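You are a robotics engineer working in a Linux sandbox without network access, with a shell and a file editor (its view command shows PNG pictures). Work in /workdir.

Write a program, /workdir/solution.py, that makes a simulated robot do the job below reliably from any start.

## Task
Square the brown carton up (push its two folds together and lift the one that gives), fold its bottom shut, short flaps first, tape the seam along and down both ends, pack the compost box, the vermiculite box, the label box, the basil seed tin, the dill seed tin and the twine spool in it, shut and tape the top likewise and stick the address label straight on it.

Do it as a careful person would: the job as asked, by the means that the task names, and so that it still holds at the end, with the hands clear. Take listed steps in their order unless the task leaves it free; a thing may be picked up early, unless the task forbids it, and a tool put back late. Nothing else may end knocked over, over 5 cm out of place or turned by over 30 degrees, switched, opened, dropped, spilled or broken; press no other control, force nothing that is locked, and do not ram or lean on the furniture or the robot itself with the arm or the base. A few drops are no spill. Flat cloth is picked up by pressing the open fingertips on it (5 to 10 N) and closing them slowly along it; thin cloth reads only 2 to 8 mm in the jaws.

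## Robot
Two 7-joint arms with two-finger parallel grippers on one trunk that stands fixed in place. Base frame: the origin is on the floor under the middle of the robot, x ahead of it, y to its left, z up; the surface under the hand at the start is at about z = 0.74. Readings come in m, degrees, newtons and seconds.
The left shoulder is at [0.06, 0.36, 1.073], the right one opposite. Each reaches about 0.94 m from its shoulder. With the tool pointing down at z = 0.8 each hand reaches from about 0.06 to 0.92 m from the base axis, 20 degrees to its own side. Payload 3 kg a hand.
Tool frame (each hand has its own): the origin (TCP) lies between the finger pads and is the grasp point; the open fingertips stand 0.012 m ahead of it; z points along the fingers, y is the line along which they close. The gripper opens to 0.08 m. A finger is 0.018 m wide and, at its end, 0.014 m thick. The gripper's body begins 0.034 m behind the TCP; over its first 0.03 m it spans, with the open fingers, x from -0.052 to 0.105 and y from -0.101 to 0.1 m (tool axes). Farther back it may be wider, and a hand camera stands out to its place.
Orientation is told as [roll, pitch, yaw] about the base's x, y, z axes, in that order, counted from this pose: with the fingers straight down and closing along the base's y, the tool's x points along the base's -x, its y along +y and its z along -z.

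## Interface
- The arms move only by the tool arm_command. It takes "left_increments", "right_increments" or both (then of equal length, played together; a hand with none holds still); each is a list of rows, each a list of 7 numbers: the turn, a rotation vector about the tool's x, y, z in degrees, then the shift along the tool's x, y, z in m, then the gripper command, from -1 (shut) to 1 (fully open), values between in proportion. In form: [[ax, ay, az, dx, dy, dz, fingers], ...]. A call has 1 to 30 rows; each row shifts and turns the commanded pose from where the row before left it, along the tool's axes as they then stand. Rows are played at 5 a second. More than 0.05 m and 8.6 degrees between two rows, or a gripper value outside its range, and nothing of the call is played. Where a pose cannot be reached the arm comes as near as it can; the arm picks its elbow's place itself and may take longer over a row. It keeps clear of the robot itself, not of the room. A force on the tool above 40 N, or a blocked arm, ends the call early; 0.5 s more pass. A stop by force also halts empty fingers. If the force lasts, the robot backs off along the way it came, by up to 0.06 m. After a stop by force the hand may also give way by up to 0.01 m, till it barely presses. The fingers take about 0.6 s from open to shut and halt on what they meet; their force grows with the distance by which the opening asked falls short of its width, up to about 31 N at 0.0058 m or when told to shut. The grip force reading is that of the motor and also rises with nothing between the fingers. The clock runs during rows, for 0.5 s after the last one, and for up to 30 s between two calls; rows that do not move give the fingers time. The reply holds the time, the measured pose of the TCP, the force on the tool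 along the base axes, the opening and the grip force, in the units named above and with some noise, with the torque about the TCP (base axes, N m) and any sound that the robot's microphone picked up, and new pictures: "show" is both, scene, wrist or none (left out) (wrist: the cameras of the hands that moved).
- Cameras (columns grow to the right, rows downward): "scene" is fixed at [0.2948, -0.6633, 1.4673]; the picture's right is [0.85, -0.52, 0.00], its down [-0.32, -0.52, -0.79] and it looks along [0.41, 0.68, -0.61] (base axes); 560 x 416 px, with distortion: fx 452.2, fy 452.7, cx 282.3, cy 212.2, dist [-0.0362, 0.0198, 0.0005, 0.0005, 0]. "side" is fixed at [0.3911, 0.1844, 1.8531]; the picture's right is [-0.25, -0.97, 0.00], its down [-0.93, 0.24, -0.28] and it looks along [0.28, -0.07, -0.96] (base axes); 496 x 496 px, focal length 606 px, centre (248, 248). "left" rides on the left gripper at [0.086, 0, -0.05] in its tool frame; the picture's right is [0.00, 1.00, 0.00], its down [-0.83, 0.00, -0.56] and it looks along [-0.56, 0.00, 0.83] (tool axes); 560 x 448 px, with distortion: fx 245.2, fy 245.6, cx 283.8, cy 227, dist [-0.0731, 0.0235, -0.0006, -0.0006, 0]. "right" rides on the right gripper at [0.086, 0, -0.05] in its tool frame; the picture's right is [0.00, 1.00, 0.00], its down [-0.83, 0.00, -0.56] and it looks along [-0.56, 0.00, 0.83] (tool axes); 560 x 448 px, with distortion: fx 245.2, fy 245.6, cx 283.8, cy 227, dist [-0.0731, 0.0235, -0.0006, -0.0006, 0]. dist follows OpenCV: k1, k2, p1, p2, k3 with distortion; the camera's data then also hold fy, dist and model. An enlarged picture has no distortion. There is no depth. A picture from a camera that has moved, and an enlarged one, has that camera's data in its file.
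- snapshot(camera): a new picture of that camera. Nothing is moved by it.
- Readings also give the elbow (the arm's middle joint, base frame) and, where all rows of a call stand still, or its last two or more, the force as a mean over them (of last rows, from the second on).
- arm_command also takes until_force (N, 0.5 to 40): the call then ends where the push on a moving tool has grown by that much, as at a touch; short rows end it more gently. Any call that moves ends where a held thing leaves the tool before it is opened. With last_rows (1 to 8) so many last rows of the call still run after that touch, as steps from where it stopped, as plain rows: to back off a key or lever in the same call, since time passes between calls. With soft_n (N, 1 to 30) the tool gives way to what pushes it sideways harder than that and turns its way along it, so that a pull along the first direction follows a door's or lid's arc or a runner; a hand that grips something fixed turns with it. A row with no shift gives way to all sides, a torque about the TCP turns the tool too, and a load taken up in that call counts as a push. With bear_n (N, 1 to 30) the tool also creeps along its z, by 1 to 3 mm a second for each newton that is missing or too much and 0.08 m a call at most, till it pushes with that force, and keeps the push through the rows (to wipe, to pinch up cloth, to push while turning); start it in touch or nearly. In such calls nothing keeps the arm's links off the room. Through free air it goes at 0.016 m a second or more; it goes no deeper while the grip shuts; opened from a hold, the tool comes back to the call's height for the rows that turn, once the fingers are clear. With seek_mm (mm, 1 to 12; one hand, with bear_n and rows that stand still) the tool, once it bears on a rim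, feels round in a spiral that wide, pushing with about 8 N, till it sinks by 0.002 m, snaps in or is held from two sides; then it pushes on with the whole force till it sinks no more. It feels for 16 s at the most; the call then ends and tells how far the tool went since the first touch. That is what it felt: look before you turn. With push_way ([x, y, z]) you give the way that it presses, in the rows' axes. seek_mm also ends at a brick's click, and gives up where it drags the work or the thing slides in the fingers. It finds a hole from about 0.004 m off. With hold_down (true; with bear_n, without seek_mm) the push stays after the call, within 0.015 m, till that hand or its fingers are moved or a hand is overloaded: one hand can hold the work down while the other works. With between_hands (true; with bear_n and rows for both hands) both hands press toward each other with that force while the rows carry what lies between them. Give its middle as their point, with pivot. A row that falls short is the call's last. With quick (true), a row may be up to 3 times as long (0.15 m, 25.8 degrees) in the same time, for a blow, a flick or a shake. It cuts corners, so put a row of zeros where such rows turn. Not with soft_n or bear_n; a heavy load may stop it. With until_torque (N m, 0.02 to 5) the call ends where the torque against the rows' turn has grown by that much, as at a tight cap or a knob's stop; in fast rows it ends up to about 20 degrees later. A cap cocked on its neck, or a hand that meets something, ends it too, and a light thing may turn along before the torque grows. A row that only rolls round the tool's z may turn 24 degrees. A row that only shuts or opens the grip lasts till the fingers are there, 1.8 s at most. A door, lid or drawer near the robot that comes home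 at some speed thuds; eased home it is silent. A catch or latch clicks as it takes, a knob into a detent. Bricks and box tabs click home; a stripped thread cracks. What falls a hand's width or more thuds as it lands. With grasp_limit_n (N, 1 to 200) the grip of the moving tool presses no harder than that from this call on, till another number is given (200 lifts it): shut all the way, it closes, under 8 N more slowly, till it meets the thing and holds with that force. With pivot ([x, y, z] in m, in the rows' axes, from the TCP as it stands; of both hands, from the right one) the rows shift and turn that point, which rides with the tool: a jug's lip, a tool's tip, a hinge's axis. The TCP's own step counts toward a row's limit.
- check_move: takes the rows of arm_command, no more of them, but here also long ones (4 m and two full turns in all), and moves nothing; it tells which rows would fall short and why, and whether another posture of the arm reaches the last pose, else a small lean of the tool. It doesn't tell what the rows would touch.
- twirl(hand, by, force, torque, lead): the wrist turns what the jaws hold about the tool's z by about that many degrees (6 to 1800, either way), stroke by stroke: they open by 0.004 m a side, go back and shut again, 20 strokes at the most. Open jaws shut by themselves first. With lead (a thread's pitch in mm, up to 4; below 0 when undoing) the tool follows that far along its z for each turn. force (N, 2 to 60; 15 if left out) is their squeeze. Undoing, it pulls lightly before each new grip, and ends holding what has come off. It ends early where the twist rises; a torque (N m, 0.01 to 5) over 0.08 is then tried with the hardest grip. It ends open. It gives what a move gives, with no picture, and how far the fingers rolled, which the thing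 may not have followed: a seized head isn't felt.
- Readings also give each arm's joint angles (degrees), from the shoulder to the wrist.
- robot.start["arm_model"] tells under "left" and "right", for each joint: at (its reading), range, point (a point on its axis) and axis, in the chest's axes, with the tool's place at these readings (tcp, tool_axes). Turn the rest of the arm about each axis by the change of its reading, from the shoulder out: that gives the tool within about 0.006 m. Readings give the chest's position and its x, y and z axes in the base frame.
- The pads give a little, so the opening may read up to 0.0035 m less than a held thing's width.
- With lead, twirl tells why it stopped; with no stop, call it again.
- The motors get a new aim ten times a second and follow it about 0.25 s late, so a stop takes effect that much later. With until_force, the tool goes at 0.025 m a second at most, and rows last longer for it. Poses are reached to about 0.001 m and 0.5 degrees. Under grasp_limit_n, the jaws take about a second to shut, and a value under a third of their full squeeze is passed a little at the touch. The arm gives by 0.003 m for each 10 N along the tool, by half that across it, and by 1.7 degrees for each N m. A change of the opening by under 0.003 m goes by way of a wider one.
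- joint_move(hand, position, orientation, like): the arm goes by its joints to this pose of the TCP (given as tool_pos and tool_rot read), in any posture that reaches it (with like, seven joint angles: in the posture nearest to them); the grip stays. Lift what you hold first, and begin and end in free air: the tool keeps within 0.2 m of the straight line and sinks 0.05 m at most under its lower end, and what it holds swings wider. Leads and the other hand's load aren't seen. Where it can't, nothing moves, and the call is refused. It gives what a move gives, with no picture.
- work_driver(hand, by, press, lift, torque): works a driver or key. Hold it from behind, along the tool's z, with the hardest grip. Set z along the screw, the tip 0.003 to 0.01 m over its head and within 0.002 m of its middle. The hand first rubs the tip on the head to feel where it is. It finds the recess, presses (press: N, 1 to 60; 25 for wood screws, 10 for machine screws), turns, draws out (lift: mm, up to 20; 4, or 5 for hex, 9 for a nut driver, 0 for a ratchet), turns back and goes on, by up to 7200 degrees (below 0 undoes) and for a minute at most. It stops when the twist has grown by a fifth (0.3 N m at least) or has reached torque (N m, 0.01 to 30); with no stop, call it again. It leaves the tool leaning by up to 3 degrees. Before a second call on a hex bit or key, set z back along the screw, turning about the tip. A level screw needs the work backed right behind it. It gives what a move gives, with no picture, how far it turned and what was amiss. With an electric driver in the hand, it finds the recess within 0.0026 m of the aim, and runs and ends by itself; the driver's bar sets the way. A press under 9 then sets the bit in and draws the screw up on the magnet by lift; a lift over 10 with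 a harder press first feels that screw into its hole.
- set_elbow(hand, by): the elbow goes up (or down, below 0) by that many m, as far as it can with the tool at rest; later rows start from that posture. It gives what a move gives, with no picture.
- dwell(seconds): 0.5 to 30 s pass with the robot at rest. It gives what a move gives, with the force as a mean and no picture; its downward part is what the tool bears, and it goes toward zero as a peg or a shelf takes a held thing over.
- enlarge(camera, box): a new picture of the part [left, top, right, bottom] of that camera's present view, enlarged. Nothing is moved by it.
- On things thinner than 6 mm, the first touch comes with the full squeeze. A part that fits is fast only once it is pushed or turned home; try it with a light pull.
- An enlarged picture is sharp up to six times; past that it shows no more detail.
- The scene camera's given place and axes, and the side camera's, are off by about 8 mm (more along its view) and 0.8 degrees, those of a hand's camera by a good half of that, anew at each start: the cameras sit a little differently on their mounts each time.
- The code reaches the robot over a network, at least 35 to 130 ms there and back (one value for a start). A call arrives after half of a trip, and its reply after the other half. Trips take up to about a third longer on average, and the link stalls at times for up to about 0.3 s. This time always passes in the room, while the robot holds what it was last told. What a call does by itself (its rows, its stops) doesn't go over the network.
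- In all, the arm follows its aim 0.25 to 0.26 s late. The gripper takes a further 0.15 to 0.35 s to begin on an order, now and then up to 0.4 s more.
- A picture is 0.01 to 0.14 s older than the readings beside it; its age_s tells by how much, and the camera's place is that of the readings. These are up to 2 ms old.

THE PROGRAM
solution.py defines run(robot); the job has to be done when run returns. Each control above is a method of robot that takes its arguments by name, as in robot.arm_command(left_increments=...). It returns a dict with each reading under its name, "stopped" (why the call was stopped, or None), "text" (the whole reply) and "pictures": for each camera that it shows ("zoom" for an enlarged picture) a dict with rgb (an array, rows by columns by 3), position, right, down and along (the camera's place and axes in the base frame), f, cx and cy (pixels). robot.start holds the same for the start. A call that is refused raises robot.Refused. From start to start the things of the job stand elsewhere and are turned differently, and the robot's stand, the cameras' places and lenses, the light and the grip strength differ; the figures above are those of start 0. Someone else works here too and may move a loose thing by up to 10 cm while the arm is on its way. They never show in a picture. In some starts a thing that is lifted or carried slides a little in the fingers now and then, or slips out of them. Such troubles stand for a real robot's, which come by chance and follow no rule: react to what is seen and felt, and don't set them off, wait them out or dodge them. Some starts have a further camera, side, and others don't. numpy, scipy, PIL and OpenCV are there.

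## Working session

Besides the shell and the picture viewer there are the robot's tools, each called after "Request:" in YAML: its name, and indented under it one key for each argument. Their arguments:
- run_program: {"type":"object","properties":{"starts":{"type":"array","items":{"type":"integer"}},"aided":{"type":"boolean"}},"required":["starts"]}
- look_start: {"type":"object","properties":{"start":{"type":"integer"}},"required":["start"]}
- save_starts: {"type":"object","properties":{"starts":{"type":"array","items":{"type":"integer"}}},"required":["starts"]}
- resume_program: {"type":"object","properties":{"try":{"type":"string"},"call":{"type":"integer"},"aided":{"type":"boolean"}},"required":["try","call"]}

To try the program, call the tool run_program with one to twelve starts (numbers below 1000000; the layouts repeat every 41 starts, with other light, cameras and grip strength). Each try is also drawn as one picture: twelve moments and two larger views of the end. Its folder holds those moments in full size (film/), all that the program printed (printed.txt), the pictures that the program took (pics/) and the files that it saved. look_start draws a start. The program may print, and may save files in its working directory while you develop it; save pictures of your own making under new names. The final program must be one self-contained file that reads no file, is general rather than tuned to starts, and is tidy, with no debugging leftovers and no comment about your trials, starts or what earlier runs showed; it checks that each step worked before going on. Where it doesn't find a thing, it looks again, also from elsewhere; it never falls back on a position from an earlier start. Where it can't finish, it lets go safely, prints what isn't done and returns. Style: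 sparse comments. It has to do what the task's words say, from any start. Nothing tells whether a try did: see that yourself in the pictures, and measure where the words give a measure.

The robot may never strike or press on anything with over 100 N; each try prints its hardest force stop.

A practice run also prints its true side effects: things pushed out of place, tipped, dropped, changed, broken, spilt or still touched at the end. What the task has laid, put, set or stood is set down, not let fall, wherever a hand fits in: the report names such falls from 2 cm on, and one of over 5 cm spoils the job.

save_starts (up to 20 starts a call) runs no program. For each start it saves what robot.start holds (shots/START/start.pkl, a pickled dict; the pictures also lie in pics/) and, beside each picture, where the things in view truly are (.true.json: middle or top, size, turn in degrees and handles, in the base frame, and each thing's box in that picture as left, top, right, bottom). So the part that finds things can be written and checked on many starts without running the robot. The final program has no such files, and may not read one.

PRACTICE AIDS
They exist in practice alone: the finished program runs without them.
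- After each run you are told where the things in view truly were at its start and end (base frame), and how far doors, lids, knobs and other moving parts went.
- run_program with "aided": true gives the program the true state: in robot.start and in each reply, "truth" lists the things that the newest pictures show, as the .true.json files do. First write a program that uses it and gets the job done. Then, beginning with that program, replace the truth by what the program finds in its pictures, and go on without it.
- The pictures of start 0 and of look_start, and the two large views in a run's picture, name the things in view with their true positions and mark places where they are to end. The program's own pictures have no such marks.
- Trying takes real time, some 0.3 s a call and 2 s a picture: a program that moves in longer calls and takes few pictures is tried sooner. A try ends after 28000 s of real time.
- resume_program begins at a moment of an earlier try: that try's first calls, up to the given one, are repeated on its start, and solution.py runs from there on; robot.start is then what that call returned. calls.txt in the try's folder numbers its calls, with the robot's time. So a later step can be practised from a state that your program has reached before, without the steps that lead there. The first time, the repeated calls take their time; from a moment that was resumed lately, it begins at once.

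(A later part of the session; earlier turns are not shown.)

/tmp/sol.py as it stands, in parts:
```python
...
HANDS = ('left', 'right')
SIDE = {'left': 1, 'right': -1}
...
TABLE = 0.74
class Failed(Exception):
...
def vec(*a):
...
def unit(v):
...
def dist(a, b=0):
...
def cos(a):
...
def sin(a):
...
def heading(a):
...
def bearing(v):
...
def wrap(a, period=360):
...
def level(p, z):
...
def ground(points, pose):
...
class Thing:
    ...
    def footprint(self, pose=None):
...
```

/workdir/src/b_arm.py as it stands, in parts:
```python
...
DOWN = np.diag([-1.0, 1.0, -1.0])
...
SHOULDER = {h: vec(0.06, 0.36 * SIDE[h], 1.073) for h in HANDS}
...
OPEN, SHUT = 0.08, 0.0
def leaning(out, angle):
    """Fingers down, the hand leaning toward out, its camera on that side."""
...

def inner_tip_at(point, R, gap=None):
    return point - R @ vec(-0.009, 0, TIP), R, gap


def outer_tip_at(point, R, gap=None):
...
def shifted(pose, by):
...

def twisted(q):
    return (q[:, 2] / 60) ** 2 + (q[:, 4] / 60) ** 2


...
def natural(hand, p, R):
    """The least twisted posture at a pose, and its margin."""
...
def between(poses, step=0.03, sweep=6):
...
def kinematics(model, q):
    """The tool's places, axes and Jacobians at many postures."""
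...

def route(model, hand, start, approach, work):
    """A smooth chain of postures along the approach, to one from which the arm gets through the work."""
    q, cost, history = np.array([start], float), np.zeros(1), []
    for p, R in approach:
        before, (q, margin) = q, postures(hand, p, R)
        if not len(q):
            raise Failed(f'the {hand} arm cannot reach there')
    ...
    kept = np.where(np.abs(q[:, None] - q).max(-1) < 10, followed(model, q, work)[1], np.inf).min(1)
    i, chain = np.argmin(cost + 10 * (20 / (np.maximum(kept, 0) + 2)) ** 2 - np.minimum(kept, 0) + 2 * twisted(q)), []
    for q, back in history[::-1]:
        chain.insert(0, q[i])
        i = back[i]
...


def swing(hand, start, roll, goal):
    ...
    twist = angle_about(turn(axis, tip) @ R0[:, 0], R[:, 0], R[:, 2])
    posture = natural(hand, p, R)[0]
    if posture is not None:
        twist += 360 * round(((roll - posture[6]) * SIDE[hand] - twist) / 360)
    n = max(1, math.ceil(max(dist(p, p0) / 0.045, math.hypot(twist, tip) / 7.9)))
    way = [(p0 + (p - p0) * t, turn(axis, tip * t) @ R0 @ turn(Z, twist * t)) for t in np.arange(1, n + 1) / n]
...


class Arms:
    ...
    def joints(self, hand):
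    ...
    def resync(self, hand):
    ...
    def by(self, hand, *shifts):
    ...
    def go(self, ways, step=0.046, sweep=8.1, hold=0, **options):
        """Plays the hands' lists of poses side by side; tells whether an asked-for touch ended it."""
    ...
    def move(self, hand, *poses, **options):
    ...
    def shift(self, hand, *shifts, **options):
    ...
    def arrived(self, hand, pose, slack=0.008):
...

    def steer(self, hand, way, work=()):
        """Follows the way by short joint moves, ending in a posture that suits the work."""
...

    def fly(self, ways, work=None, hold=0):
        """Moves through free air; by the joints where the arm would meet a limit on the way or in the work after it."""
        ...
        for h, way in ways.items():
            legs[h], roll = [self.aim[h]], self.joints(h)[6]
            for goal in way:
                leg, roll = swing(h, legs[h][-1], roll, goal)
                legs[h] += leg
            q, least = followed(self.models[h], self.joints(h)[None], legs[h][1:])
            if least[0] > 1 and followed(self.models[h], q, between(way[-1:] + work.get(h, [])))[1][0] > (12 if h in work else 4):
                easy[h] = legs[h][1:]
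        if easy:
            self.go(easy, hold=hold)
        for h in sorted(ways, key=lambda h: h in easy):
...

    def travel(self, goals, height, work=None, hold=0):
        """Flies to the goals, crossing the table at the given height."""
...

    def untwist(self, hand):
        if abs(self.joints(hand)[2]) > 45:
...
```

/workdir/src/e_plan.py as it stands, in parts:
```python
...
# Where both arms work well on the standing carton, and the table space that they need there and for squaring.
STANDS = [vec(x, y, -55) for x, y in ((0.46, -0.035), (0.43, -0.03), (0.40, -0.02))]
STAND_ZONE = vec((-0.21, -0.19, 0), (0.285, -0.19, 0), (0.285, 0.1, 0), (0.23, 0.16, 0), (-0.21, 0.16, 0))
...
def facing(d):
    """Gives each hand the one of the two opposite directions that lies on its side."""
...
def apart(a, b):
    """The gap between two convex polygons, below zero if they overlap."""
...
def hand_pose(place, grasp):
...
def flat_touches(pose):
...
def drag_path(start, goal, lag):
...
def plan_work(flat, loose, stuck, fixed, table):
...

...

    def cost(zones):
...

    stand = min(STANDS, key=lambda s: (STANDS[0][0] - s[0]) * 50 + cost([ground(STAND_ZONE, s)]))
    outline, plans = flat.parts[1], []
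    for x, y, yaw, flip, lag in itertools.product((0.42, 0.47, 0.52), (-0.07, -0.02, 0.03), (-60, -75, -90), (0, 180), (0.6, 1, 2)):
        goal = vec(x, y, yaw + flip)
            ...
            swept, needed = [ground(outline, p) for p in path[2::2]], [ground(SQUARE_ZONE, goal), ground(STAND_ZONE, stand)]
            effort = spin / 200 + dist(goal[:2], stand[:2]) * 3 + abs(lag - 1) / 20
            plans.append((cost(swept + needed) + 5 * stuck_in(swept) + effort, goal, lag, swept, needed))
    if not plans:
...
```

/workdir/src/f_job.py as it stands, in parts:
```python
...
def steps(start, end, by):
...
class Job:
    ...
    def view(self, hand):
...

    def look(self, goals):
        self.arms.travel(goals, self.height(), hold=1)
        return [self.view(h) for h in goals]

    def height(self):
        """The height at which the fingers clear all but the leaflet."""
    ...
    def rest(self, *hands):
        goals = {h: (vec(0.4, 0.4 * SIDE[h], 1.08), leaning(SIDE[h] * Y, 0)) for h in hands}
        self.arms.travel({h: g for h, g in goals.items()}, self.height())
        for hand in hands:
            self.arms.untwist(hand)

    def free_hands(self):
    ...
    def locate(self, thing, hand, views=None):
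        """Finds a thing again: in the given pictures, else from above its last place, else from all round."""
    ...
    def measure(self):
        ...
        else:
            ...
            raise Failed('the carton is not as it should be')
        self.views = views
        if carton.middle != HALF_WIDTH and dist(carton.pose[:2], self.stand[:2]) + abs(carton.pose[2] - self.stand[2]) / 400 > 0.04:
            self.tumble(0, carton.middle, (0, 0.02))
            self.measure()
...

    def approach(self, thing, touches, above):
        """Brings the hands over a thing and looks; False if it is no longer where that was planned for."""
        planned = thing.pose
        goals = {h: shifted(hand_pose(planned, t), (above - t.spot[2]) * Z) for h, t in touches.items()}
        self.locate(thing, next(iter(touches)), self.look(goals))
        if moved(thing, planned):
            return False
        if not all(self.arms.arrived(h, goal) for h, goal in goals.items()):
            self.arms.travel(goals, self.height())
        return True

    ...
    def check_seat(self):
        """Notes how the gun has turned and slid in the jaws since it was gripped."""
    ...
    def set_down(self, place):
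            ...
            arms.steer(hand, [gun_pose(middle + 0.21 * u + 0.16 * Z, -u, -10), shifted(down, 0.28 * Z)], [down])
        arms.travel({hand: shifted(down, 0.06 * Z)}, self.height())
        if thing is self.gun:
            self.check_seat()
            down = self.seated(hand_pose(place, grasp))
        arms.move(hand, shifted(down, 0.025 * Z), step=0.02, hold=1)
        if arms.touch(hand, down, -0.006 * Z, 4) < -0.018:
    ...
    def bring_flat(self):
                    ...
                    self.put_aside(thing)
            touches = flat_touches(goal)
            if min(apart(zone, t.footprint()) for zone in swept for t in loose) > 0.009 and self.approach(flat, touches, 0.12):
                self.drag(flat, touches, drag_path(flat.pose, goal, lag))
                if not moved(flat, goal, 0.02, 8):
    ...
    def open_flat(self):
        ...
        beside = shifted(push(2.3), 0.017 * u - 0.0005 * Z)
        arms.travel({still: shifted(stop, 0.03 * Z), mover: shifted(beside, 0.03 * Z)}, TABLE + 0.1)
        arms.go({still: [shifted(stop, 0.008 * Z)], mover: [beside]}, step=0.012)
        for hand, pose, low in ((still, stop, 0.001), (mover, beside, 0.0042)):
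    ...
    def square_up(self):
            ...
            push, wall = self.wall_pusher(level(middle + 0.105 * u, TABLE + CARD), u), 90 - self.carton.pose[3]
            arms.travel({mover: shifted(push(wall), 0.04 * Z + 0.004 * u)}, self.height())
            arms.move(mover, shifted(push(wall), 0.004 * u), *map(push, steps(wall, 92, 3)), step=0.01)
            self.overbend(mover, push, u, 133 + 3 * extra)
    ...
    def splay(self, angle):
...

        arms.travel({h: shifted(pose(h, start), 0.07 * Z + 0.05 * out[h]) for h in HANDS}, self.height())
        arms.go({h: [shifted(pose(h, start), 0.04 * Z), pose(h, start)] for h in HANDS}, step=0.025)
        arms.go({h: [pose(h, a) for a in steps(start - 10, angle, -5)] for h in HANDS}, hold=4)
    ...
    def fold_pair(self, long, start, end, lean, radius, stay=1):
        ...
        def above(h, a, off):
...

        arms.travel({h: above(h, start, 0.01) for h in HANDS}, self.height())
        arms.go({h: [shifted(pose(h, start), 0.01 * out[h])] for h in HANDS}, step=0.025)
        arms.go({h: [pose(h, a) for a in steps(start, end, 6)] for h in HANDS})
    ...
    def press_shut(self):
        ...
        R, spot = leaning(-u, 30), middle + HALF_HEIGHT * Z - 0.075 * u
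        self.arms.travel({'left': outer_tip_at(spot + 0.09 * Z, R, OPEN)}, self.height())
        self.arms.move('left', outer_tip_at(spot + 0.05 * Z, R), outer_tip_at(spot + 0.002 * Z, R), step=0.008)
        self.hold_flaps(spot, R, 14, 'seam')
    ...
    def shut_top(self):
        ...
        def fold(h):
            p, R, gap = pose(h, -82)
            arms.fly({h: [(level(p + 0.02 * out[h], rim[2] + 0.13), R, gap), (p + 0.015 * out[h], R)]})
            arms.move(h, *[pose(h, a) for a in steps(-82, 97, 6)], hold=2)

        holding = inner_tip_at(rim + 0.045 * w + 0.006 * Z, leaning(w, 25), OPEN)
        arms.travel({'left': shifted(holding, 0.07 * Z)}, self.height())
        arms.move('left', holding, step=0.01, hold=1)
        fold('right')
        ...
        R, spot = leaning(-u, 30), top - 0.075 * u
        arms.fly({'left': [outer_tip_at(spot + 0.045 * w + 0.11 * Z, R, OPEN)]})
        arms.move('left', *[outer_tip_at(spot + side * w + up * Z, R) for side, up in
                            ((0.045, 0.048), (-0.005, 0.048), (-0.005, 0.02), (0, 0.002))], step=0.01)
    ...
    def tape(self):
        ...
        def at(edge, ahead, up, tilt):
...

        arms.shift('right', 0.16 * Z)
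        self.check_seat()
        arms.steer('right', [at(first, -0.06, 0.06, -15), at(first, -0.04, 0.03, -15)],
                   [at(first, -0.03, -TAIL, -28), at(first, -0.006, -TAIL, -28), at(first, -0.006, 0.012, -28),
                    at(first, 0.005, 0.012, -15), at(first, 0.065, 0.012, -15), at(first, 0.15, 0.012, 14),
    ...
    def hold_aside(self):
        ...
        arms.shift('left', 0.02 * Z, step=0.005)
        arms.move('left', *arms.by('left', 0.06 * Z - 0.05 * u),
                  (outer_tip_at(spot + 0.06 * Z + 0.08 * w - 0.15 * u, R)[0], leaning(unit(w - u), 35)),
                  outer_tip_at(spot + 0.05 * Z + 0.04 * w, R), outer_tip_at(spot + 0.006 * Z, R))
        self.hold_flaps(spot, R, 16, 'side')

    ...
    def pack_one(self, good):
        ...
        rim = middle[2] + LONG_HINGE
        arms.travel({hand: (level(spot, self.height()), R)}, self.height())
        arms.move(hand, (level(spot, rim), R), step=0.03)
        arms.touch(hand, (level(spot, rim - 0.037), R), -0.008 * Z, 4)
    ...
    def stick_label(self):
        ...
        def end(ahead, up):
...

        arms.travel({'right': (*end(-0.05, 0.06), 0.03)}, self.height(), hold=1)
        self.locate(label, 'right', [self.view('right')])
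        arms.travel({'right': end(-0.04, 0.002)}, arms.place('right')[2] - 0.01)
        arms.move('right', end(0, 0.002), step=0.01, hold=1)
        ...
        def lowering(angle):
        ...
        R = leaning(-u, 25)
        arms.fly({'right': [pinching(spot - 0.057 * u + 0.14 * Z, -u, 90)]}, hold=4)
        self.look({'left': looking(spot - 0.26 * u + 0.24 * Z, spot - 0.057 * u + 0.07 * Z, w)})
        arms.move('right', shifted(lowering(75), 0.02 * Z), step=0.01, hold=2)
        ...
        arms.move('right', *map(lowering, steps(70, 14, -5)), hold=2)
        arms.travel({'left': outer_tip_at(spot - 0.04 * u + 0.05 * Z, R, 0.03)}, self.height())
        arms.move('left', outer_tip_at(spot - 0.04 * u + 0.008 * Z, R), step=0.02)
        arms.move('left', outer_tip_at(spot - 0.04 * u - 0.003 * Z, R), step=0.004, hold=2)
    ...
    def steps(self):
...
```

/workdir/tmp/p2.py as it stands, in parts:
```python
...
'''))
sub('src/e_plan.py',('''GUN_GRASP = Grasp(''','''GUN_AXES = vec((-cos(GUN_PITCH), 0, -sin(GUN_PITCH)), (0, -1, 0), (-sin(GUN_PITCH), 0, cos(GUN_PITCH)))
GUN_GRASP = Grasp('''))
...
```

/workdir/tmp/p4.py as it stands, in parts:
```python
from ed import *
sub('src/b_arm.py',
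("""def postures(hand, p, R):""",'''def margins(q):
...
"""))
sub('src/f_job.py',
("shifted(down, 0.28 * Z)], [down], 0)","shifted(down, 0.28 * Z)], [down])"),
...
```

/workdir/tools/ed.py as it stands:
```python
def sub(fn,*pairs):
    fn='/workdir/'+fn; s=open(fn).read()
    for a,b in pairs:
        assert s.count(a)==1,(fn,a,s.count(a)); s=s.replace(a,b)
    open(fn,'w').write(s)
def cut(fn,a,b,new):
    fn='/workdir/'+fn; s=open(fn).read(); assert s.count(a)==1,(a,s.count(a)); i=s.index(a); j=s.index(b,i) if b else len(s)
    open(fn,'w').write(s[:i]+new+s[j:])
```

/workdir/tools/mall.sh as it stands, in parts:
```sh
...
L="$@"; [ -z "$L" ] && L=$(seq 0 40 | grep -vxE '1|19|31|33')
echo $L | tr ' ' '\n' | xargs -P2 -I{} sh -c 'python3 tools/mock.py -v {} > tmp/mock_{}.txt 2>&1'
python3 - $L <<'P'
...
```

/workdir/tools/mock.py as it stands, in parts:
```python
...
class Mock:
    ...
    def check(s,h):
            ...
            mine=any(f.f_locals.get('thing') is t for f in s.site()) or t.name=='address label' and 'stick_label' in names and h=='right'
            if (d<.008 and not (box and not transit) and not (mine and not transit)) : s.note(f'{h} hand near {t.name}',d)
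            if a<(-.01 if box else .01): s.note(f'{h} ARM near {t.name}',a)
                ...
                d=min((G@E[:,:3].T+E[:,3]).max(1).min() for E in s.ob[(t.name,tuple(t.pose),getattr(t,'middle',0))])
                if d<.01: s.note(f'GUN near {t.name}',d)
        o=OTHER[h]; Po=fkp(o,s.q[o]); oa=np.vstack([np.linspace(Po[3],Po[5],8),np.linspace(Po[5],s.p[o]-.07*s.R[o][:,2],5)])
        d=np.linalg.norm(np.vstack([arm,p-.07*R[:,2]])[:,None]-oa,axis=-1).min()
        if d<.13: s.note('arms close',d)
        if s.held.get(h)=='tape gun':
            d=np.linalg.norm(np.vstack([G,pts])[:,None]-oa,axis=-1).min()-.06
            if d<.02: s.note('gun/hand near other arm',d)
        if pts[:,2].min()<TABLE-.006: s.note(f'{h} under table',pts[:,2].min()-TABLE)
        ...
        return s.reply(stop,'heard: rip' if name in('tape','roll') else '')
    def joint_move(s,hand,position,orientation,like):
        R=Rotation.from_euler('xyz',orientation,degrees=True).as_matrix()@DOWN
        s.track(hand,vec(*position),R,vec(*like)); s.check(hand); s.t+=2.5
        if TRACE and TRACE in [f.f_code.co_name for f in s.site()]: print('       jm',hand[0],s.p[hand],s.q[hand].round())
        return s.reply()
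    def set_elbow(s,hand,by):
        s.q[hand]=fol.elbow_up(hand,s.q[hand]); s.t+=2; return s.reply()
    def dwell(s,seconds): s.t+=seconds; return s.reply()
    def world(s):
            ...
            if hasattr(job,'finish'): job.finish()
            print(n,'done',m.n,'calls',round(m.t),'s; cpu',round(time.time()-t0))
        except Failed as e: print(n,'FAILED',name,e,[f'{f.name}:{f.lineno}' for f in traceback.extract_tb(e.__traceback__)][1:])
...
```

```bash
cd /workdir && cat > tmp/p5.py <<'E'
from ed import *
s=open('src/b_arm.py').read()
s=s[:s.index("    def untwist(")]+'''    def joint_move(self, hand, pose, posture):
        angles = Rotation.from_matrix(pose[1] @ DOWN.T).as_euler('xyz', degrees=True)
        try:
            self.last = self.robot.joint_move(hand=hand, position=(pose[0] + self.mount[hand][6:]).tolist(),
                                              orientation=angles.tolist(), like=posture.tolist())
        except self.robot.Refused:
            return False
        self.resync(hand)
        if self.last['stopped']:
            raise Failed(self.last['stopped'].split(';')[0])
        return True

    def unwind(self, hand):
        """At home the upper arm can stand upright, where it turns freely."""
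        if abs(self.joints(hand)[1]) > 12:
            self.last = self.robot.set_elbow(hand=hand, by=0.4)
            self.resync(hand)
        if np.abs(self.joints(hand) - HOME_POSTURE).max() > 25:
            self.joint_move(hand, HOME[hand], HOME_POSTURE)
'''
open('src/b_arm.py','w').write(s)
cut('src/b_arm.py',"    def steer(","    def fly(",'''    def steer(self, hand, way, work=(), elbow=0):
        """Follows the way by short joint moves, ending in a posture that suits the work."""
        model, reached = self.models[hand], 0
        approach = [self.aim[hand]] * 5 + between([self.aim[hand]] + way) + [way[-1][:2]] * 3
        chain = route(model, hand, self.joints(hand), approach, between(way[-1:] + list(work)), elbow)
        for k, pose in enumerate(approach):
            if k + 1 < len(approach):
                straight = kinematics(model, np.linspace(self.joints(hand), chain[k + 1], 5))[0]
                aside = np.linalg.norm(straight[:, None] - [a[0] for a in approach[reached:k + 2]], axis=-1).min(1).max()
                if aside < 0.03 and np.abs(chain[k + 1] - self.joints(hand)).max() < 55:
                    continue
            if self.joint_move(hand, pose, chain[k]):
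                reached = k
        if not self.arrived(hand, way[-1]):
            self.move(hand, *approach[reached:], hold=1)
        if not self.arrived(hand, way[-1]):
            raise Failed(f'the {hand} arm did not get into its posture')
        self.aim[hand] = way[-1][:2]

''')
sub('src/b_arm.py',
("def twisted(q):\n    return (q[:, 2] / 60) ** 2 + (q[:, 4] / 60) ** 2","def twisted(q):\n    return (q[:, 2] / 60) ** 2 + (q[:, 4] / 60) ** 2"),
("def route(model, hand, start, approach, work):","def route(model, hand, start, approach, work, elbow):"),
("""    i, chain = np.argmin(cost + 10 * (20 / (np.maximum(kept, 0) + 2)) ** 2 - np.minimum(kept, 0) + 2 * twisted(q)), []
""","""    cost += 10 * (20 / (np.maximum(kept, 0) + 2)) ** 2 - np.minimum(kept, 0) + 2 * twisted(q)
    cost += 5 * np.maximum(0, elbow + q[:, 1] * np.sin(np.radians(q[:, 0]))) * (elbow > 0)
    i, chain = cost.argmin(), []
"""),
('''    """A smooth chain of postures along the approach, to one from which the arm gets through the work."""''',
'''    """A smooth chain of postures to one that gets through the work; elbow: how far the upper arm is to lean outward."""'''),
("def inner_tip_at(","""HOME = {h: (level(SHOULDER[h] + 0.55 * heading(10 * SIDE[h]), 1.08), leaning(SIDE[h] * Y, 0)) for h in HANDS}
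HOME_POSTURE = vec(-10, 0, 0, 117, 0, 63, -100)


def inner_tip_at("""))
sub('src/e_plan.py',
("((0.46, -0.035), (0.43, -0.03), (0.40, -0.02))","((0.46, -0.035), (0.452, -0.03), (0.445, -0.025))"),
("""    stand = min(STANDS, key=lambda s: (STANDS[0][0] - s[0]) * 50 + cost([ground(STAND_ZONE, s)]))
""","""    stand = next((s for s in STANDS if min(apart(ground(STAND_ZONE, s), f) for f in fixed) > 0.01), STANDS[-1])
"""),
("""            effort = spin / 200 + dist(goal[:2], stand[:2]) * 3 + abs(lag - 1) / 20
""","""            cramp = sum(max(0, 0.4 - dist((goal + 0.2 * d - SHOULDER[h])[:2])) for h, d in facing(heading(yaw)).items())
            effort = spin / 200 + dist(goal[:2], stand[:2]) * 3 + abs(lag - 1) / 20 + 200 * cramp
"""),
("(0.42, 0.47, 0.52), (-0.07, -0.02, 0.03)","(0.43, 0.47, 0.52), (-0.07, -0.02, 0.03)"))
sub('src/f_job.py',
("""        goals = {h: (vec(0.4, 0.4 * SIDE[h], 1.08), leaning(SIDE[h] * Y, 0)) for h in hands}
        self.arms.travel({h: g for h, g in goals.items()}, self.height())
        for hand in hands:
            self.arms.untwist(hand)
""","""        self.arms.travel({h: HOME[h] for h in hands}, self.height())
        for hand in hands:
            self.arms.unwind(hand)

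    def settle(self, hands):
        \"\"\"An arm's posture drifts as it works; one that has wound itself up goes home.\"\"\"
        self.rest(*[h for h in hands if abs(self.arms.joints(h)[2]) > 60])
"""),
("""        self.views = views
""","""        self.views = views
        self.settle(self.free_hands())
"""),
("""        planned = thing.pose
""","""        planned = thing.pose
        self.settle(touches)
"""),
("""    def look(self, goals):
        self.arms.travel(goals, self.height(), hold=1)
""","""    def look(self, goals, work=None):
        self.arms.travel(goals, self.height(), work, hold=1)
"""),
("    def approach(self, thing, touches, above):","    def approach(self, thing, touches, above, path=()):"),
("""        self.locate(thing, next(iter(touches)), self.look(goals))
""","""        work = {h: [hand_pose(p, t) for p in (planned, *path)] for h, t in touches.items()}
        self.locate(thing, next(iter(touches)), self.look(goals, work))
"""),
("            self.arms.travel(goals, self.height())\n        return True","            self.arms.travel(goals, self.height(), work)\n        return True"),
("""            touches = flat_touches(goal)
            if min(apart(zone, t.footprint()) for zone in swept for t in loose) > 0.009 and self.approach(flat, touches, 0.12):
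""","""            touches, free = flat_touches(goal), min(apart(zone, t.footprint()) for zone in swept for t in loose)
            if free > 0.009 and self.approach(flat, touches, 0.12, drag_path(flat.pose, goal, lag)):
"""),
("        arms.travel({hand: shifted(down, 0.06 * Z)}, self.height())","        arms.travel({hand: shifted(down, 0.06 * Z)}, self.height(), {hand: [down]})"),
# open_flat
("""        arms.travel({still: shifted(stop, 0.03 * Z), mover: shifted(beside, 0.03 * Z)}, TABLE + 0.1)
""","""        arms.travel({still: shifted(stop, 0.03 * Z), mover: shifted(beside, 0.03 * Z)}, TABLE + 0.1,
                    {still: [stop, (stop[0], leaning(-u, 28))], mover: [push(a) for a in steps(3, 133, 10)]})
"""),
("""            arms.travel({mover: shifted(push(wall), 0.04 * Z + 0.004 * u)}, self.height())
""","""            arms.travel({mover: shifted(push(wall), 0.04 * Z + 0.004 * u)}, self.height(),
                        {mover: [push(a) for a in steps(wall, 140, 10)]})
"""),
("""        arms.travel({h: shifted(pose(h, start), 0.07 * Z + 0.05 * out[h]) for h in HANDS}, self.height())
""","""        arms.travel({h: shifted(pose(h, start), 0.07 * Z + 0.05 * out[h]) for h in HANDS}, self.height(),
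                    {h: [pose(h, a) for a in steps(start, angle, -20)] for h in HANDS})
"""),
("""        arms.travel({h: above(h, start, 0.01) for h in HANDS}, self.height())
""","""        arms.travel({h: above(h, start, 0.01) for h in HANDS}, self.height(),
                    {h: [pose(h, a) for a in steps(start, end, 20)] for h in HANDS})
"""),
("""        self.arms.travel({'left': outer_tip_at(spot + 0.09 * Z, R, OPEN)}, self.height())
""","""        self.arms.travel({'left': outer_tip_at(spot + 0.09 * Z, R, OPEN)}, self.height(), {'left': [outer_tip_at(spot, R)]})
"""),
("""            arms.fly({h: [(level(p + 0.02 * out[h], rim[2] + 0.13), R, gap), (p + 0.015 * out[h], R)]})
            arms.move(h, *[pose(h, a) for a in steps(-82, 97, 6)], hold=2)
""","""            way = [(p + 0.015 * out[h], R), *[pose(h, a) for a in steps(-82, 97, 6)]]
            arms.fly({h: [(level(p + 0.02 * out[h], rim[2] + 0.13), R, gap)]}, {h: way})
            arms.move(h, *way, hold=2)
"""),
("""        arms.travel({'left': shifted(holding, 0.07 * Z)}, self.height())
""","""        arms.travel({'left': shifted(holding, 0.07 * Z)}, self.height(), {'left': [holding]})
"""),
("""        arms.fly({'left': [outer_tip_at(spot + 0.045 * w + 0.11 * Z, R, OPEN)]})
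""","""        arms.fly({'left': [outer_tip_at(spot + 0.045 * w + 0.11 * Z, R, OPEN)]}, {'left': [outer_tip_at(spot, R)]})
"""),
("""        arms.move('left', *arms.by('left', 0.06 * Z - 0.05 * u),
                  (outer_tip_at(spot + 0.06 * Z + 0.08 * w - 0.15 * u, R)[0], leaning(unit(w - u), 35)),
                  outer_tip_at(spot + 0.05 * Z + 0.04 * w, R), outer_tip_at(spot + 0.006 * Z, R))
""","""        arms.shift('left', 0.06 * Z - 0.05 * u)
        arms.steer('left', [(outer_tip_at(spot + 0.07 * Z + 0.08 * w - 0.15 * u, R)[0], leaning(unit(w - u), 35)),
                            outer_tip_at(spot + 0.06 * Z + 0.05 * w, R)], [outer_tip_at(spot, R)], elbow=40)
        arms.move('left', outer_tip_at(spot + 0.006 * Z, R))
"""),
("""        arms.travel({hand: (level(spot, self.height()), R)}, self.height())
""","""        arms.travel({hand: (level(spot, self.height()), R)}, self.height(), {hand: [(level(spot, rim - 0.04), R)]})
"""),
("""        arms.travel({'right': (*end(-0.05, 0.06), 0.03)}, self.height(), hold=1)
        self.locate(label, 'right', [self.view('right')])
""","""        views = self.look({'right': (*end(-0.05, 0.06), 0.03)}, {'right': [end(0, 0), end(0, 0.145)]})
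        self.locate(label, 'right', views)
"""),
("""-u, 90)]}, hold=4)
""","""-u, 90)]}, {'right': [lowering(75), lowering(45), lowering(14)]}, hold=4)
"""),
("""        arms.travel({'left': outer_tip_at(spot - 0.04 * u + 0.05 * Z, R, 0.03)}, self.height())
""","""        arms.travel({'left': outer_tip_at(spot - 0.04 * u + 0.05 * Z, R, 0.03)}, self.height(),
                    {'left': [outer_tip_at(spot + side * u, R) for side in (-0.05, 0.05)]})
"""),
)
sub('src/b_arm.py',("        if easy:\n            self.go(easy, hold=hold)","        if easy:\n            self.go(easy, hold=hold)"))
sub('tools/mock.py',("    def set_elbow(s,hand,by):\n","    def set_elbow(s,hand,by):\n        s.ne=getattr(s,'ne',0)+1\n"),
("    def joint_move(s,hand,position,orientation,like):\n","    def joint_move(s,hand,position,orientation,like):\n        s.nj=getattr(s,'nj',0)+1\n"),
("'s; cpu',round(time.time()-t0))","'s; cpu',round(time.time()-t0),'jm',m.nj,'elbow',getattr(m,'ne',0))"))
E
PYTHONPATH=tools python3 tmp/p5.py && tools/mall.sh 0 2 7 8 11 13 15 17 21 36; grep -h done tmp/mock_{0,2,7,8}.txt
```

```text
["8 FAILED shut and tape its top the right arm did not get into its posture ['<lambda>:1806', 'seal:1622', 'tape:1649', 'steer:355']"]
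["17 FAILED shut and tape its top the roller did not follow the seam ['<lambda>:1806', 'seal:1622', 'tape:1679']"]
["21 FAILED shut and tape its top the right arm did not get into its posture ['<lambda>:1806', 'seal:1622', 'tape:1649', 'steer:355']"]
7 done; times 851 961
put_aside:1293>take:1214 GUN near flat carton 2 (0.003, '36') 2,36
shut_bottom:1553>fold_pair:1543 arms close 5 (0.117, '11') 0,8,11,17,36
seal:1622>tape:1676 gun/hand near other arm 10 (0.019, '0') 0,2,7,8,11,13
open_flat:1425>rest:1082 left REFUSED 2 (-0.308, '21') 7,21
take:1209>approach:1198 left hand near carton 1 (0.002, '13') 13
put_aside:1294>set_down:1257 left hand near compost box 1 (0.005, '15') 15
draw_out:1324>approach:1198 left hand near leaflet 1 (0.004, '7') 7
draw_out:1325>drag:1299 left hand near leaflet 1 (0.005, '7') 7
draw_out:1325>drag:1302 left hand near leaflet 1 (0.004, '7') 7
draw_out:1325>drag:1304 left hand near leaflet 1 (0.004, '7') 7
pack_one:1743>take:1213 left hand near leaflet 1 (0.006, '7') 7
pack_one:1743>take:1214 left hand near leaflet 1 (0.006, '7') 7
put_aside:1293>take:1213 left hand near leaflet 1 (0.006, '11') 11
pack_one:1743>take:1213 left hand near twine spool 1 (0.005, '8') 8
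pack_one:1743>take:1214 left hand near twine spool 1 (0.005, '8') 8
put_aside:1294>set_down:1262 left hand near vermiculite box 1 (0.008, '17') 17
open_flat:1425>rest:1082 left jm swing 2 (-0.091, '21') 7,21
open_flat:1425>rest:1082 left margin j4 3 (0.137, '21') 7,11,21
stand_up:1493>tumble:1471 left margin j4 3 (1.285, '11') 7,11,21
stand_up:1493>tumble:1473 left margin j4 1 (1.808, '11') 11
seal:1622>tape:1649 right REFUSED 5 (-0.511, '21') 8,13,17,21,36
stick_label:1771 right REFUSED 1 (-0.387, '13') 13
seal:1622>tape:1647 right SHORT 1 (-1.0, '36') 36
seal:1622>tape:1649 right SHORT 2 (-1.0, '21') 8,21
seal:1622>tape:1676 right SHORT 1 (-1.0, '17') 17
stand_up:1495>tumble:1473 right hand near address label 1 (0.005, '13') 13
put_aside:1293>take:1213 right hand near leaflet 1 (0.006, '11') 11
put_aside:1294>set_down:1257 right hand near leaflet 1 (0.003, '11') 11
seal:1622>tape:1649 right jm swing 3 (-0.132, '36') 8,21,36
stick_label:1771 right jm swing 1 (-0.198, '13') 13
bring_flat:1362>approach:1198 right margin j4 1 (4.988, '21') 21
put_aside:1294>set_down:1252 right margin j4 1 (4.963, '21') 21
take:1209>approach:1198 right margin j4 1 (2.944, '36') 36
seal:1622>tape:1676 right margin j5 1 (0.036, '17') 17
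tape:1683>roll:1643 right margin j5 1 (2.364, '13') 13
tape:1685>roll:1643 right margin j5 1 (2.763, '13') 13
seal:1622>tape:1647 right margin j6 3 (0.478, '36') 8,21,36
seal:1622>tape:1649 right margin j6 3 (0.13, '21') 8,21,36
tape:1680>roll:1643 right margin j6 1 (0.097, '13') 13
tape:1683>roll:1643 right margin j6 1 (1.742, '13') 13
0 done 416 calls 851 s; cpu 18 jm 50 elbow 6
2 done 428 calls 869 s; cpu 17 jm 51 elbow 5
7 done 473 calls 952 s; cpu 19 jm 189 elbow 6
```

```bash
cd /workdir && TRACE=seal python3 tools/mock.py 8 | grep -B16 -A12 ' tape 1647' | tail -32 | cut -c1-150;  TRACE=open_flat python3 tools/mock.py 7 | cut -c1-200 | head -40
```

```text
       146 hold_aside 1694 ('l', array([0.418, 0.025, 0.953]), array([-41., -70.,  84., 148., 104.,  64., -73.]))
       147 hold_aside 1695 ('l', array([0.389, 0.066, 1.013]), array([-32., -71.,  70., 155.,  93.,  69., -71.]))
--
       320 shut_top 1602 ('l', array([0.482, 0.005, 0.86 ]), array([   7.,   29.,   26.,  116.,   24.,   54., -130.]))
       321 shut_top 1603 ('l', array([0.533, 0.04 , 0.968]), array([  13.,   14.,   20.,  117.,    6.,   54., -117.]))
       322 shut_top 1605 ('l', array([0.455, 0.051, 0.974]), array([ 21.,  -5.,  23., 149.,  52.,  10., -61.]))
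       323 shut_top 1606 ('l', array([0.418, 0.025, 0.866]), array([  35.,   15.,   16.,  135.,  122.,   -2., -128.]))
       324 hold_flaps 1568 ('l', array([0.418, 0.025, 0.862]), array([  36.,   15.,   15.,  135.,  124.,   -1., -130.]))
       325 shut_top 1609 ('r', array([ 0.518, -0.19 ,  1.01 ]), array([-57., -58.,  75., 149.,  97.,  57., -77.]))
       326 rest 1082 ('r', array([ 0.602, -0.456,  1.08 ]), array([-108.,  -41.,   83.,  114.,   42.,   76., -130.]))
       jm r [ 0.602 -0.456  1.08 ] [ -10.    0.    0.  117.   -0.   63. -100.]
       jm r [ 0.474 -0.445  1.025] [  11.  -26.  -22.  155.  -29.   37. -115.]
       jm r [ 0.415 -0.441  0.944] [ 31. -36. -53. 168. -79.  35. -97.]
       jm r [ 0.415 -0.441  0.851] [  84.   -2. -106.  158. -112.    9.  -55.]
       332 look 1072 ('r', array([ 0.415, -0.441,  0.851]), array([  84.,   -2., -106.,  158., -112.,    9.,  -55.]))
       334 take 1212 ('r', array([ 0.415, -0.441,  0.836]), array([  85.,  -11., -108.,  158., -115.,   17.,  -56.]))
       335 take 1213 ('r', array([ 0.415, -0.441,  0.772]), array([  96.,  -33., -122.,  156., -127.,   35.,  -54.]))
       336 take 1214 ('r', array([ 0.415, -0.441,  0.772]), array([  96.,  -33., -122.,  156., -127.,   35.,  -54.]))
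       338 take 1220 ('r', array([ 0.415, -0.441,  0.842]), array([  83.,   -8., -105.,  159., -113.,   14.,  -57.]))
       339 tape 1647 ('r', array([ 0.415, -0.441,  1.002]), array([ 103.,   28., -124.,  143., -149.,  -32.,   -5.]))
       jm r [ 0.415 -0.441  1.002] [ 102.   29. -123.  143. -148.  -33.   -7.]
       343 tape 1649 ('r', array([ 0.423, -0.432,  1.005]), array([ 109.,   20., -124.,  139., -162.,  -33.,   14.]))
8 FAILED shut and tape its top the right arm did not get into its posture ['<lambda>:1806', 'seal:1622', 'tape:1649', 'steer:355']
     112 <lambda>:1804>seal:1615>shut_bottom:1553>fold_pair:1543 arms close 0.129 
     133 <lambda>:1804>seal:1622>tape:1647 right margin j6 0.603 
     135 <lambda>:1804>seal:1622>tape:1649 right margin j6 0.193 
     136 <lambda>:1804>seal:1622>tape:1649 right REFUSED -0.138 
     136 <lambda>:1804>seal:1622>tape:1649 right jm swing -0.103 
     155 <lambda>:1804>seal:1622>tape:1676 gun/hand near other arm 0.019 
     246 pack:1732>pack_one:1743>take:1213 left hand near twine spool 0.005 
     247 pack:1732>pack_one:1743>take:1214 left hand near twine spool 0.005 
     339 <lambda>:1806>seal:1622>tape:1647 right margin j6 0.603 
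       66 open_flat 1397 ('r', array([ 0.559, -0.224,  0.797]), array([-14.,  29.,  25., 128.,  12.,  33., -32.]))
       jm l [0.693 0.251 0.839] [ 37.  38. -29. 106.  30.  42. -91.]
       jm l [0.464 0.148 0.84 ] [ 87.  20. -53. 146.  50.  24. -76.]
       jm l [0.369 0.105 0.812] [101.  19. -50. 153.  69.  16. -73.]
       jm l [0.369 0.105 0.784] [ 92.  24. -40. 150.  80.  16. -82.]
       71 open_flat 1397 ('l', array([0.369, 0.105, 0.784]), array([ 92.,  24., -40., 150.,  80.,  16., -82.]))
       72 open_flat 1399 ('l', array([0.369, 0.105, 0.762]), array([ 90.,  29., -36., 147.,  88.,  17., -88.])) ('r', array([ 0.559, -0.224,  0.767]), array([-13.,  33.,  24., 127.,  11.,  30., -32.])
       73 open_flat 1401 ('l', array([0.369, 0.105, 0.748]), array([ 88.,  32., -35., 145.,  92.,  18., -92.]))
       74 open_flat 1401 ('r', array([ 0.559, -0.224,  0.758]), array([-13.,  35.,  23., 127.,  11.,  29., -32.]))
       75 open_flat 1406 ('l', array([0.374, 0.097, 0.754]), array([ 89.,  31., -36., 145.,  88.,  18., -88.])) ('r', array([ 0.559, -0.224,  0.767]), array([-13.,  33.,  24., 127.,  11.,  30., -32.])
       76 open_flat 1407 ('r', array([ 0.546, -0.201,  0.767]), array([-12.,  33.,  25., 129.,  12.,  28., -31.]))
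       77 open_flat 1422 ('l', array([0.374, 0.097, 0.754]), array([ 89.,  31., -36., 145.,  88.,  18., -88.])) ('r', array([ 0.545, -0.2  ,  0.788]), array([-12.,  30.,  26., 130.,  13.,  30., -30.])
       78 open_flat 1422 ('l', array([0.373, 0.098, 0.755]), array([  88.,   31.,  -35.,  144.,  107.,   18., -107.])) ('r', array([ 0.533, -0.179,  0.855]), array([-13.,  19.,  30., 133.,  17.,  37.,
       79 open_flat 1422 ('l', array([0.372, 0.1  , 0.756]), array([  91.,   31.,  -42.,  147.,  134.,   29., -133.])) ('r', array([ 0.509, -0.137,  0.891]), array([ -7.,  11.,  30., 136.,   9.,  36.,
       80 open_flat 1422 ('l', array([0.363, 0.116, 0.756]), array([  92.,   30.,  -43.,  150.,  135.,   30., -136.])) ('r', array([ 0.474, -0.076,  0.903]), array([  0.,   9.,  32., 137.,   4.,  35.,
       81 open_flat 1423 ('l', array([0.345, 0.146, 0.876]), array([  97.,   -9.,  -52.,  159.,  120.,    1., -136.]))
       jm l [0.345 0.146 0.887] [109. -15. -66. 156. 130.  -6. -85.]
       jm l [0.345 0.146 0.895] [106. -17. -62. 157. 124.  -7. -31.]
       jm l [0.345 0.146 0.904] [106. -20. -61. 156. 124. -10.  23.]
       jm l [0.345 0.146 0.911] [106. -23. -60. 158. 117. -13.  74.]
       jm l [0.345 0.146 0.914] [117. -39. -69. 162.  93. -29. 113.]
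       jm l [0.348 0.144 0.994] [ 37. -37.   1. 174.  34.  20. -16.]
       jm l [0.348 0.144 0.999] [-11. -55.  51. 168.  77.  53. -70.]
       jm l [0.487 0.315 1.044] [ -64.  -45.   59.  144.   54.   70. -112.]
       jm l [0.602 0.456 1.08 ] [-103.  -15.   88.  117.   17.   65. -112.]
       jm l [0.602 0.456 1.08 ] [ -10.    0.    0.  117.   -0.   63. -100.]
       93 overbend 1447 ('r', array([0.425, 0.009, 0.868]), array([ 14.,  17.,  30., 134., -16.,  33.,  26.]))
       95 overbend 1449 ('r', array([ 0.476, -0.081,  0.903]), array([ -0.,   9.,  33., 137.,   4.,  35.,  -1.]))
       96 overbend 1450 ('r', array([ 0.478, -0.084,  0.913]), array([ -1.,   8.,  33., 137.,   5.,  37.,  -2.]))
       97 overbend 1451 ('r', array([ 0.498, -0.118,  0.963]), array([ -4.,   1.,  32., 135.,   9.,  45.,  -9.]))
7 done 473 calls 952 s; cpu 17 jm 189 elbow 6
     46 >clear_zones:1335>put_aside:1292>draw_out:1324>approach:1198 left hand near leaflet 0.004 
     48 1366>clear_zones:1335>put_aside:1292>draw_out:1325>drag:1299 left hand near leaflet 0.005 
     49 1366>clear_zones:1335>put_aside:1292>draw_out:1325>drag:1302 left hand near leaflet 0.004 
     50 1366>clear_zones:1335>put_aside:1292>draw_out:1325>drag:1304 left hand near leaflet 0.004 
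     87 square_up:1432>open_flat:1425>rest:1082 left REFUSED -0.308 
     87 square_up:1432>open_flat:1425>rest:1082 left jm swing -0.091 
     87 square_up:1432>open_flat:1425>rest:1082 left margin j4 0.137 
     104 stand_up:1493>tumble:1471 left margin j4 4.397 
     173 <lambda>:1804>seal:1622>tape:1676 gun/hand near other arm 0.019 
```

```bash
cd /workdir && cat > tmp/p6.py <<'E'
from ed import *
sub('src/b_arm.py',
("""    posture = natural(hand, p, R)[0]
    if posture is not None:
        twist += 360 * round(((roll - posture[6]) * SIDE[hand] - twist) / 360)
""","""    roll -= SIDE[hand] * wrap(bearing(p - SHOULDER[hand]) - bearing(p0 - SHOULDER[hand]))
    if abs(twist) > 25:
        twist += 360 * round(((roll + 45) * SIDE[hand] - twist) / 360)
"""),
("            legs[h], roll = [self.aim[h]], self.joints(h)[6]\n","            q = self.joints(h)\n            legs[h], roll = [self.aim[h]], q[6] + q[4] * cos(q[5])\n"),
("self.joints(h)[None], legs","q[None], legs"),
("cost += 10 * (20 / (np.maximum(kept, 0) + 2)) ** 2 - np.minimum(kept, 0) + 2 * twisted(q)","cost += 4 * (20 / (np.maximum(kept, 0) + 2)) ** 2 - np.minimum(kept, 0) + 5 * twisted(q)"),
("(12 if h in work else 4)","(7 if h in work else 4)"))
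sub('src/f_job.py',
("""        work = {h: [hand_pose(p, t) for p in (planned, *path)] for h, t in touches.items()}
""","""        work = {h: [hand_pose(p, t) for p in (planned, *path)] for h, t in touches.items()}
        work = {h: way + [shifted(way[-1], (0.2 if thing is self.gun else 0.07) * Z)] for h, way in work.items()}
"""),
("""        arms.shift('right', 0.16 * Z)
        self.check_seat()
        arms.steer('right', [at(first, -0.06, 0.06, -15), at(first, -0.04, 0.03, -15)],
""","""        self.check_seat()
        arms.steer('right', [*arms.by('right', 0.16 * Z), at(first, -0.06, 0.06, -15), at(first, -0.04, 0.03, -15)],
"""))
E
PYTHONPATH=tools python3 tmp/p6.py && sed -i "s/if d<.02: s.note('gun/if d<.015: s.note('gun/; s/if d<.13: s.note('arms close'/if d<.11: s.note('arms close'/; s/if (d<.008 and/if (d<.003 and/; s/if d<.01: s.note(f'GUN/if d<.002: s.note(f'GUN/" tools/mock.py && tools/mall.sh 0 2 7 8 11 13 15 17 21 36; grep -h done tmp/mock_{0,2,7,8,11,13,15,17,21,36}.txt
```

```text
["0 FAILED pack the goods the left arm did not get into its posture ['pack:1733', 'pack_one:1749', 'travel:391', 'fly:374', 'steer:355']"]
["7 FAILED pack the goods the left arm did not get into its posture ['pack:1733', 'pack_one:1749', 'travel:391', 'fly:374', 'steer:355']"]
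8 done; times 856 927
pack:1733>pack_one:1749 left REFUSED 5 (-0.636, '17') 0,7,8,17,36
pack:1733>pack_one:1749 left SHORT 2 (-1.0, '0') 0,7
take:1211>approach:1200 left hand near carton 1 (0.002, '13') 13
pack:1733>pack_one:1749 left jm swing 1 (-0.154, '36') 36
pack:1733>pack_one:1750 left margin j2 1 (1.003, '8') 8
pack:1733>pack_one:1751 left margin j2 2 (0.037, '17') 8,17
open_flat:1427>rest:1083 left margin j4 3 (4.507, '21') 7,11,21
stand_up:1495>tumble:1473 left margin j4 3 (1.285, '11') 7,11,21
stand_up:1495>tumble:1475 left margin j4 1 (1.808, '11') 11
turn_over:1504>tumble:1488 left margin j4 1 (4.598, '15') 15
pack:1733>pack_one:1749 left margin j6 1 (0.549, '36') 36
pack:1733>pack_one:1749 left margin j7 4 (0.607, '7') 0,7,8,17
pack:1733>pack_one:1750 left margin j7 2 (1.195, '17') 8,17
pack:1733>pack_one:1751 left margin j7 1 (1.02, '17') 17
pack:1733>pack_one:1756 left margin j7 2 (1.21, '17') 8,17
seal:1624>tape:1650 right REFUSED 1 (-0.196, '36') 36
put_aside:1296>set_down:1259 right hand near leaflet 1 (0.003, '11') 11
bring_flat:1364>approach:1200 right margin j4 1 (4.988, '21') 21
put_aside:1296>set_down:1254 right margin j4 1 (4.963, '21') 21
seal:1620>take:1214 right margin j4 1 (4.397, '36') 36
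seal:1620>take:1222 right margin j4 1 (4.132, '36') 36
seal:1629>set_down:1254 right margin j4 1 (4.568, '36') 36
seal:1629>set_down:1264 right margin j4 1 (4.6, '36') 36
seal:1630>rest:1083 right margin j4 1 (1.838, '36') 36
take:1211>approach:1200 right margin j4 1 (3.56, '36') 36
tape:1684>roll:1645 right margin j5 1 (1.079, '36') 36
tape:1686>roll:1645 right margin j5 1 (1.451, '36') 36
stick_label:1772 right margin j6 2 (1.717, '2') 2,15
stick_label:1773 right margin j6 2 (2.811, '2') 2,15
tape:1681>roll:1645 right margin j6 1 (0.282, '36') 36
tape:1684>roll:1645 right margin j6 1 (1.898, '36') 36
2 done 422 calls 856 s; cpu 14 jm 50 elbow 3
8 done 435 calls 890 s; cpu 14 jm 64 elbow 7
11 done 457 calls 927 s; cpu 19 jm 51 elbow 5
13 done 432 calls 864 s; cpu 14 jm 49 elbow 4
15 done 439 calls 895 s; cpu 16 jm 50 elbow 6
17 done 429 calls 874 s; cpu 16 jm 63 elbow 7
21 done 446 calls 912 s; cpu 19 jm 73 elbow 6
36 done 423 calls 867 s; cpu 14 jm 71 elbow 6
```

```bash
cd /workdir && TRACE=pack_one python3 tools/mock.py 0 | cut -c1-130 | tail -32 | head -24; TRACE=seal python3 tools/mock.py 36 | grep -B9 -A14 ' take 1222' | tail -24 | cut -c1-130; TRACE=stick_label python3 tools/mock.py 2 | cut -c1-130 | head -14
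```

```text
       201 rest 1083 ('r', array([ 0.602, -0.456,  1.08 ]), array([-108.,  -41.,   83.,  114.,   42.,   77., -130.]))
       jm r [ 0.602 -0.456  1.08 ] [ -10.    0.    0.  117.   -0.   63. -100.]
       204 look 1073 ('l', array([0.626, 0.219, 0.857]), array([ 33.,  25., -21., 124.,  61.,  34.,  72.]))
       205 look 1073 ('l', array([0.626, 0.219, 0.821]), array([ 31.,  29., -19., 122.,  66.,  33.,  67.]))
       207 take 1214 ('l', array([0.626, 0.219, 0.806]), array([ 31.,  31., -18., 121.,  68.,  32.,  65.]))
       208 take 1215 ('l', array([0.626, 0.219, 0.782]), array([ 29.,  35., -16., 119.,  71.,  31.,  62.]))
       209 take 1216 ('l', array([0.626, 0.219, 0.782]), array([ 29.,  35., -16., 119.,  71.,  31.,  62.]))
       210 take 1222 ('l', array([0.626, 0.219, 0.852]), array([ 33.,  25., -21., 123.,  62.,  34.,  71.]))
       jm l [0.626 0.219 0.979] [ 79.  27. -74. 123.  64.  56.  77.]
       jm l [0.551 0.139 1.001] [107.  49. -96. 128.  70.  70.  92.]
       jm l [0.461 0.043 1.001] [ 116.   92. -108.  128.   85.  105.  110.]
0 FAILED pack the goods the left arm did not get into its posture ['pack:1733', 'pack_one:1749', 'travel:391', 'fly:374', 'steer:3
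     214 pack:1733>pack_one:1749 left REFUSED -0.627 
     214 pack:1733>pack_one:1749 left margin j7 1.447 
     214 pack:1733>pack_one:1749 left SHORT -1 
       316 rest 1083 ('r', array([ 0.602, -0.456,  1.08 ]), array([ -97.,    0.,   87.,  117.,   -1.,   63., -100.]))
       jm r [ 0.602 -0.456  1.08 ] [ -10.    0.    0.  117.   -0.   63. -100.]
       jm r [ 0.476 -0.437  1.027] [ 28. -27. -34. 151. -39.  48. -91.]
       jm r [ 0.393 -0.423  0.925] [ 47. -45. -60. 169. -82.  57. -70.]
       jm r [ 0.371 -0.419  0.851] [  62.  -50.  -85.  170. -104.   62.  -58.]
       321 look 1073 ('r', array([ 0.371, -0.419,  0.851]), array([  62.,  -50.,  -85.,  170., -104.,   62.,  -58.]))
       323 take 1214 ('r', array([ 0.371, -0.419,  0.836]), array([  65.,  -49.,  -89.,  170., -107.,   62.,  -55.]))
       324 take 1215 ('r', array([ 0.371, -0.419,  0.772]), array([  81.,  -50., -109.,  165., -121.,   62.,  -46.]))
       325 take 1216 ('r', array([ 0.371, -0.419,  0.772]), array([  81.,  -50., -109.,  165., -121.,   62.,  -46.]))
       327 take 1222 ('r', array([ 0.371, -0.419,  0.842]), array([  64.,  -48.,  -87.,  170., -106.,   60.,  -56.]))
       jm r [ 0.392 -0.403  1.009] [ 42. -55. -45. 165. -59.  64. -76.]
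       jm r [ 0.445 -0.361  1.025] [ 15. -33. -18. 160.  -7.  40. -91.]
       jm r [ 0.497 -0.32   1.041] [ -11.  -24.   11.  152.   45.   40. -106.]
       jm r [ 0.55  -0.279  1.058] [ -49.  -25.   49.  146.   85.   52. -109.]
       333 tape 1650 ('r', array([ 0.591, -0.222,  1.044]), array([ -47.,  -13.,   57.,  143.,  120.,   41., -114.]))
       335 roll 1645 ('r', array([ 0.604, -0.241,  0.944]), array([ -50.,   15.,   55.,  138.,  118.,   38., -126.]))
       336 tape 1658 ('r', array([ 0.586, -0.214,  0.944]), array([ -49.,   13.,   57.,  141.,  124.,   38., -128.]))
       337 roll 1645 ('r', array([ 0.591, -0.223,  0.944]), array([ -50.,   13.,   57.,  140.,  122.,   38., -128.]))
       338 roll 1645 ('r', array([ 0.591, -0.223,  0.986]), array([ -52.,    2.,   60.,  141.,  120.,   42., -116.]))
       339 roll 1645 ('r', array([ 0.565, -0.185,  1.025]), array([ -47.,  -16.,   62.,  146.,  129.,   41., -117.]))
       340 tape 1667 ('r', array([ 0.565, -0.185,  1.025]), array([ -47.,  -16.,   62.,  146.,  129.,   41., -117.]))
       341 tape 1668 ('r', array([ 0.531, -0.136,  1.025]), array([ -40.,  -23.,   65.,  148.,  137.,   39., -115.]))
       342 hold_aside 1695 ('l', array([0.418, 0.025, 0.882]), array([  31.,   12.,   22.,  138.,  110.,   -2., -115.]))
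       343 hold_aside 1696 ('l', array([0.389, 0.066, 0.942]), array([ 26.,  -8.,  26., 156.,  76.,   5., -77.]))
       365 rest 1083 ('l', array([0.602, 0.456, 1.08 ]), array([ -10.,    0.,   -0.,  117.,   -0.,   63., -100.]))
       jm r [ 0.623 -0.301  1.027] [ -44.   -3.   54.  140.   41.   10. -127.]
       jm r [ 0.677 -0.324  0.888] [ -22.   30.   24.  136.   -1.  -26. -106.]
       368 look 1073 ('r', array([ 0.677, -0.324,  0.888]), array([ -22.,   30.,   24.,  136.,   -1.,  -26., -106.]))
       jm r [ 0.687 -0.322  0.83 ] [ -19.   40.   21.  130.   -1.  -31. -109.]
       371 stick_label 1773 ('r', array([ 0.726, -0.314,  0.83 ]), array([ -16.,   43.,   20.,  122.,    1.,  -27., -110.]))
       372 stick_label 1774 ('r', array([ 0.726, -0.314,  0.825]), array([ -15.,   43.,   20.,  122.,    1.,  -27., -110.]))
       373 stick_label 1775 ('r', array([ 0.687, -0.322,  0.973]), array([ -31.,   18.,   33.,  136.,   -2.,  -15., -103.]))
       jm r [ 0.588 -0.215  0.983] [-74.  13.  84. 141. -53.  13. -85.]
       jm r [ 0.416 -0.029  0.999] [ -57.   27.  103.  136.  -35.   54. -139.]
       jm r [ 0.398 -0.009  1.   ] [ -52.   27.  102.  134.  -33.   56. -145.]
       377 look 1073 ('l', array([0.337, 0.078, 1.064]), array([ 13., -40.,  32., 156.,  33.,  48., -34.]))
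       379 stick_label 1785 ('r', array([ 0.415, -0.034,  0.982]), array([ -56.,   39.,   97.,  137.,  -31.,   50., -153.]))
       380 stick_label 1786 ('r', array([ 0.415, -0.034,  0.962]), array([ -54.,   38.,   93.,  138.,  -32.,   47., -153.]))
```

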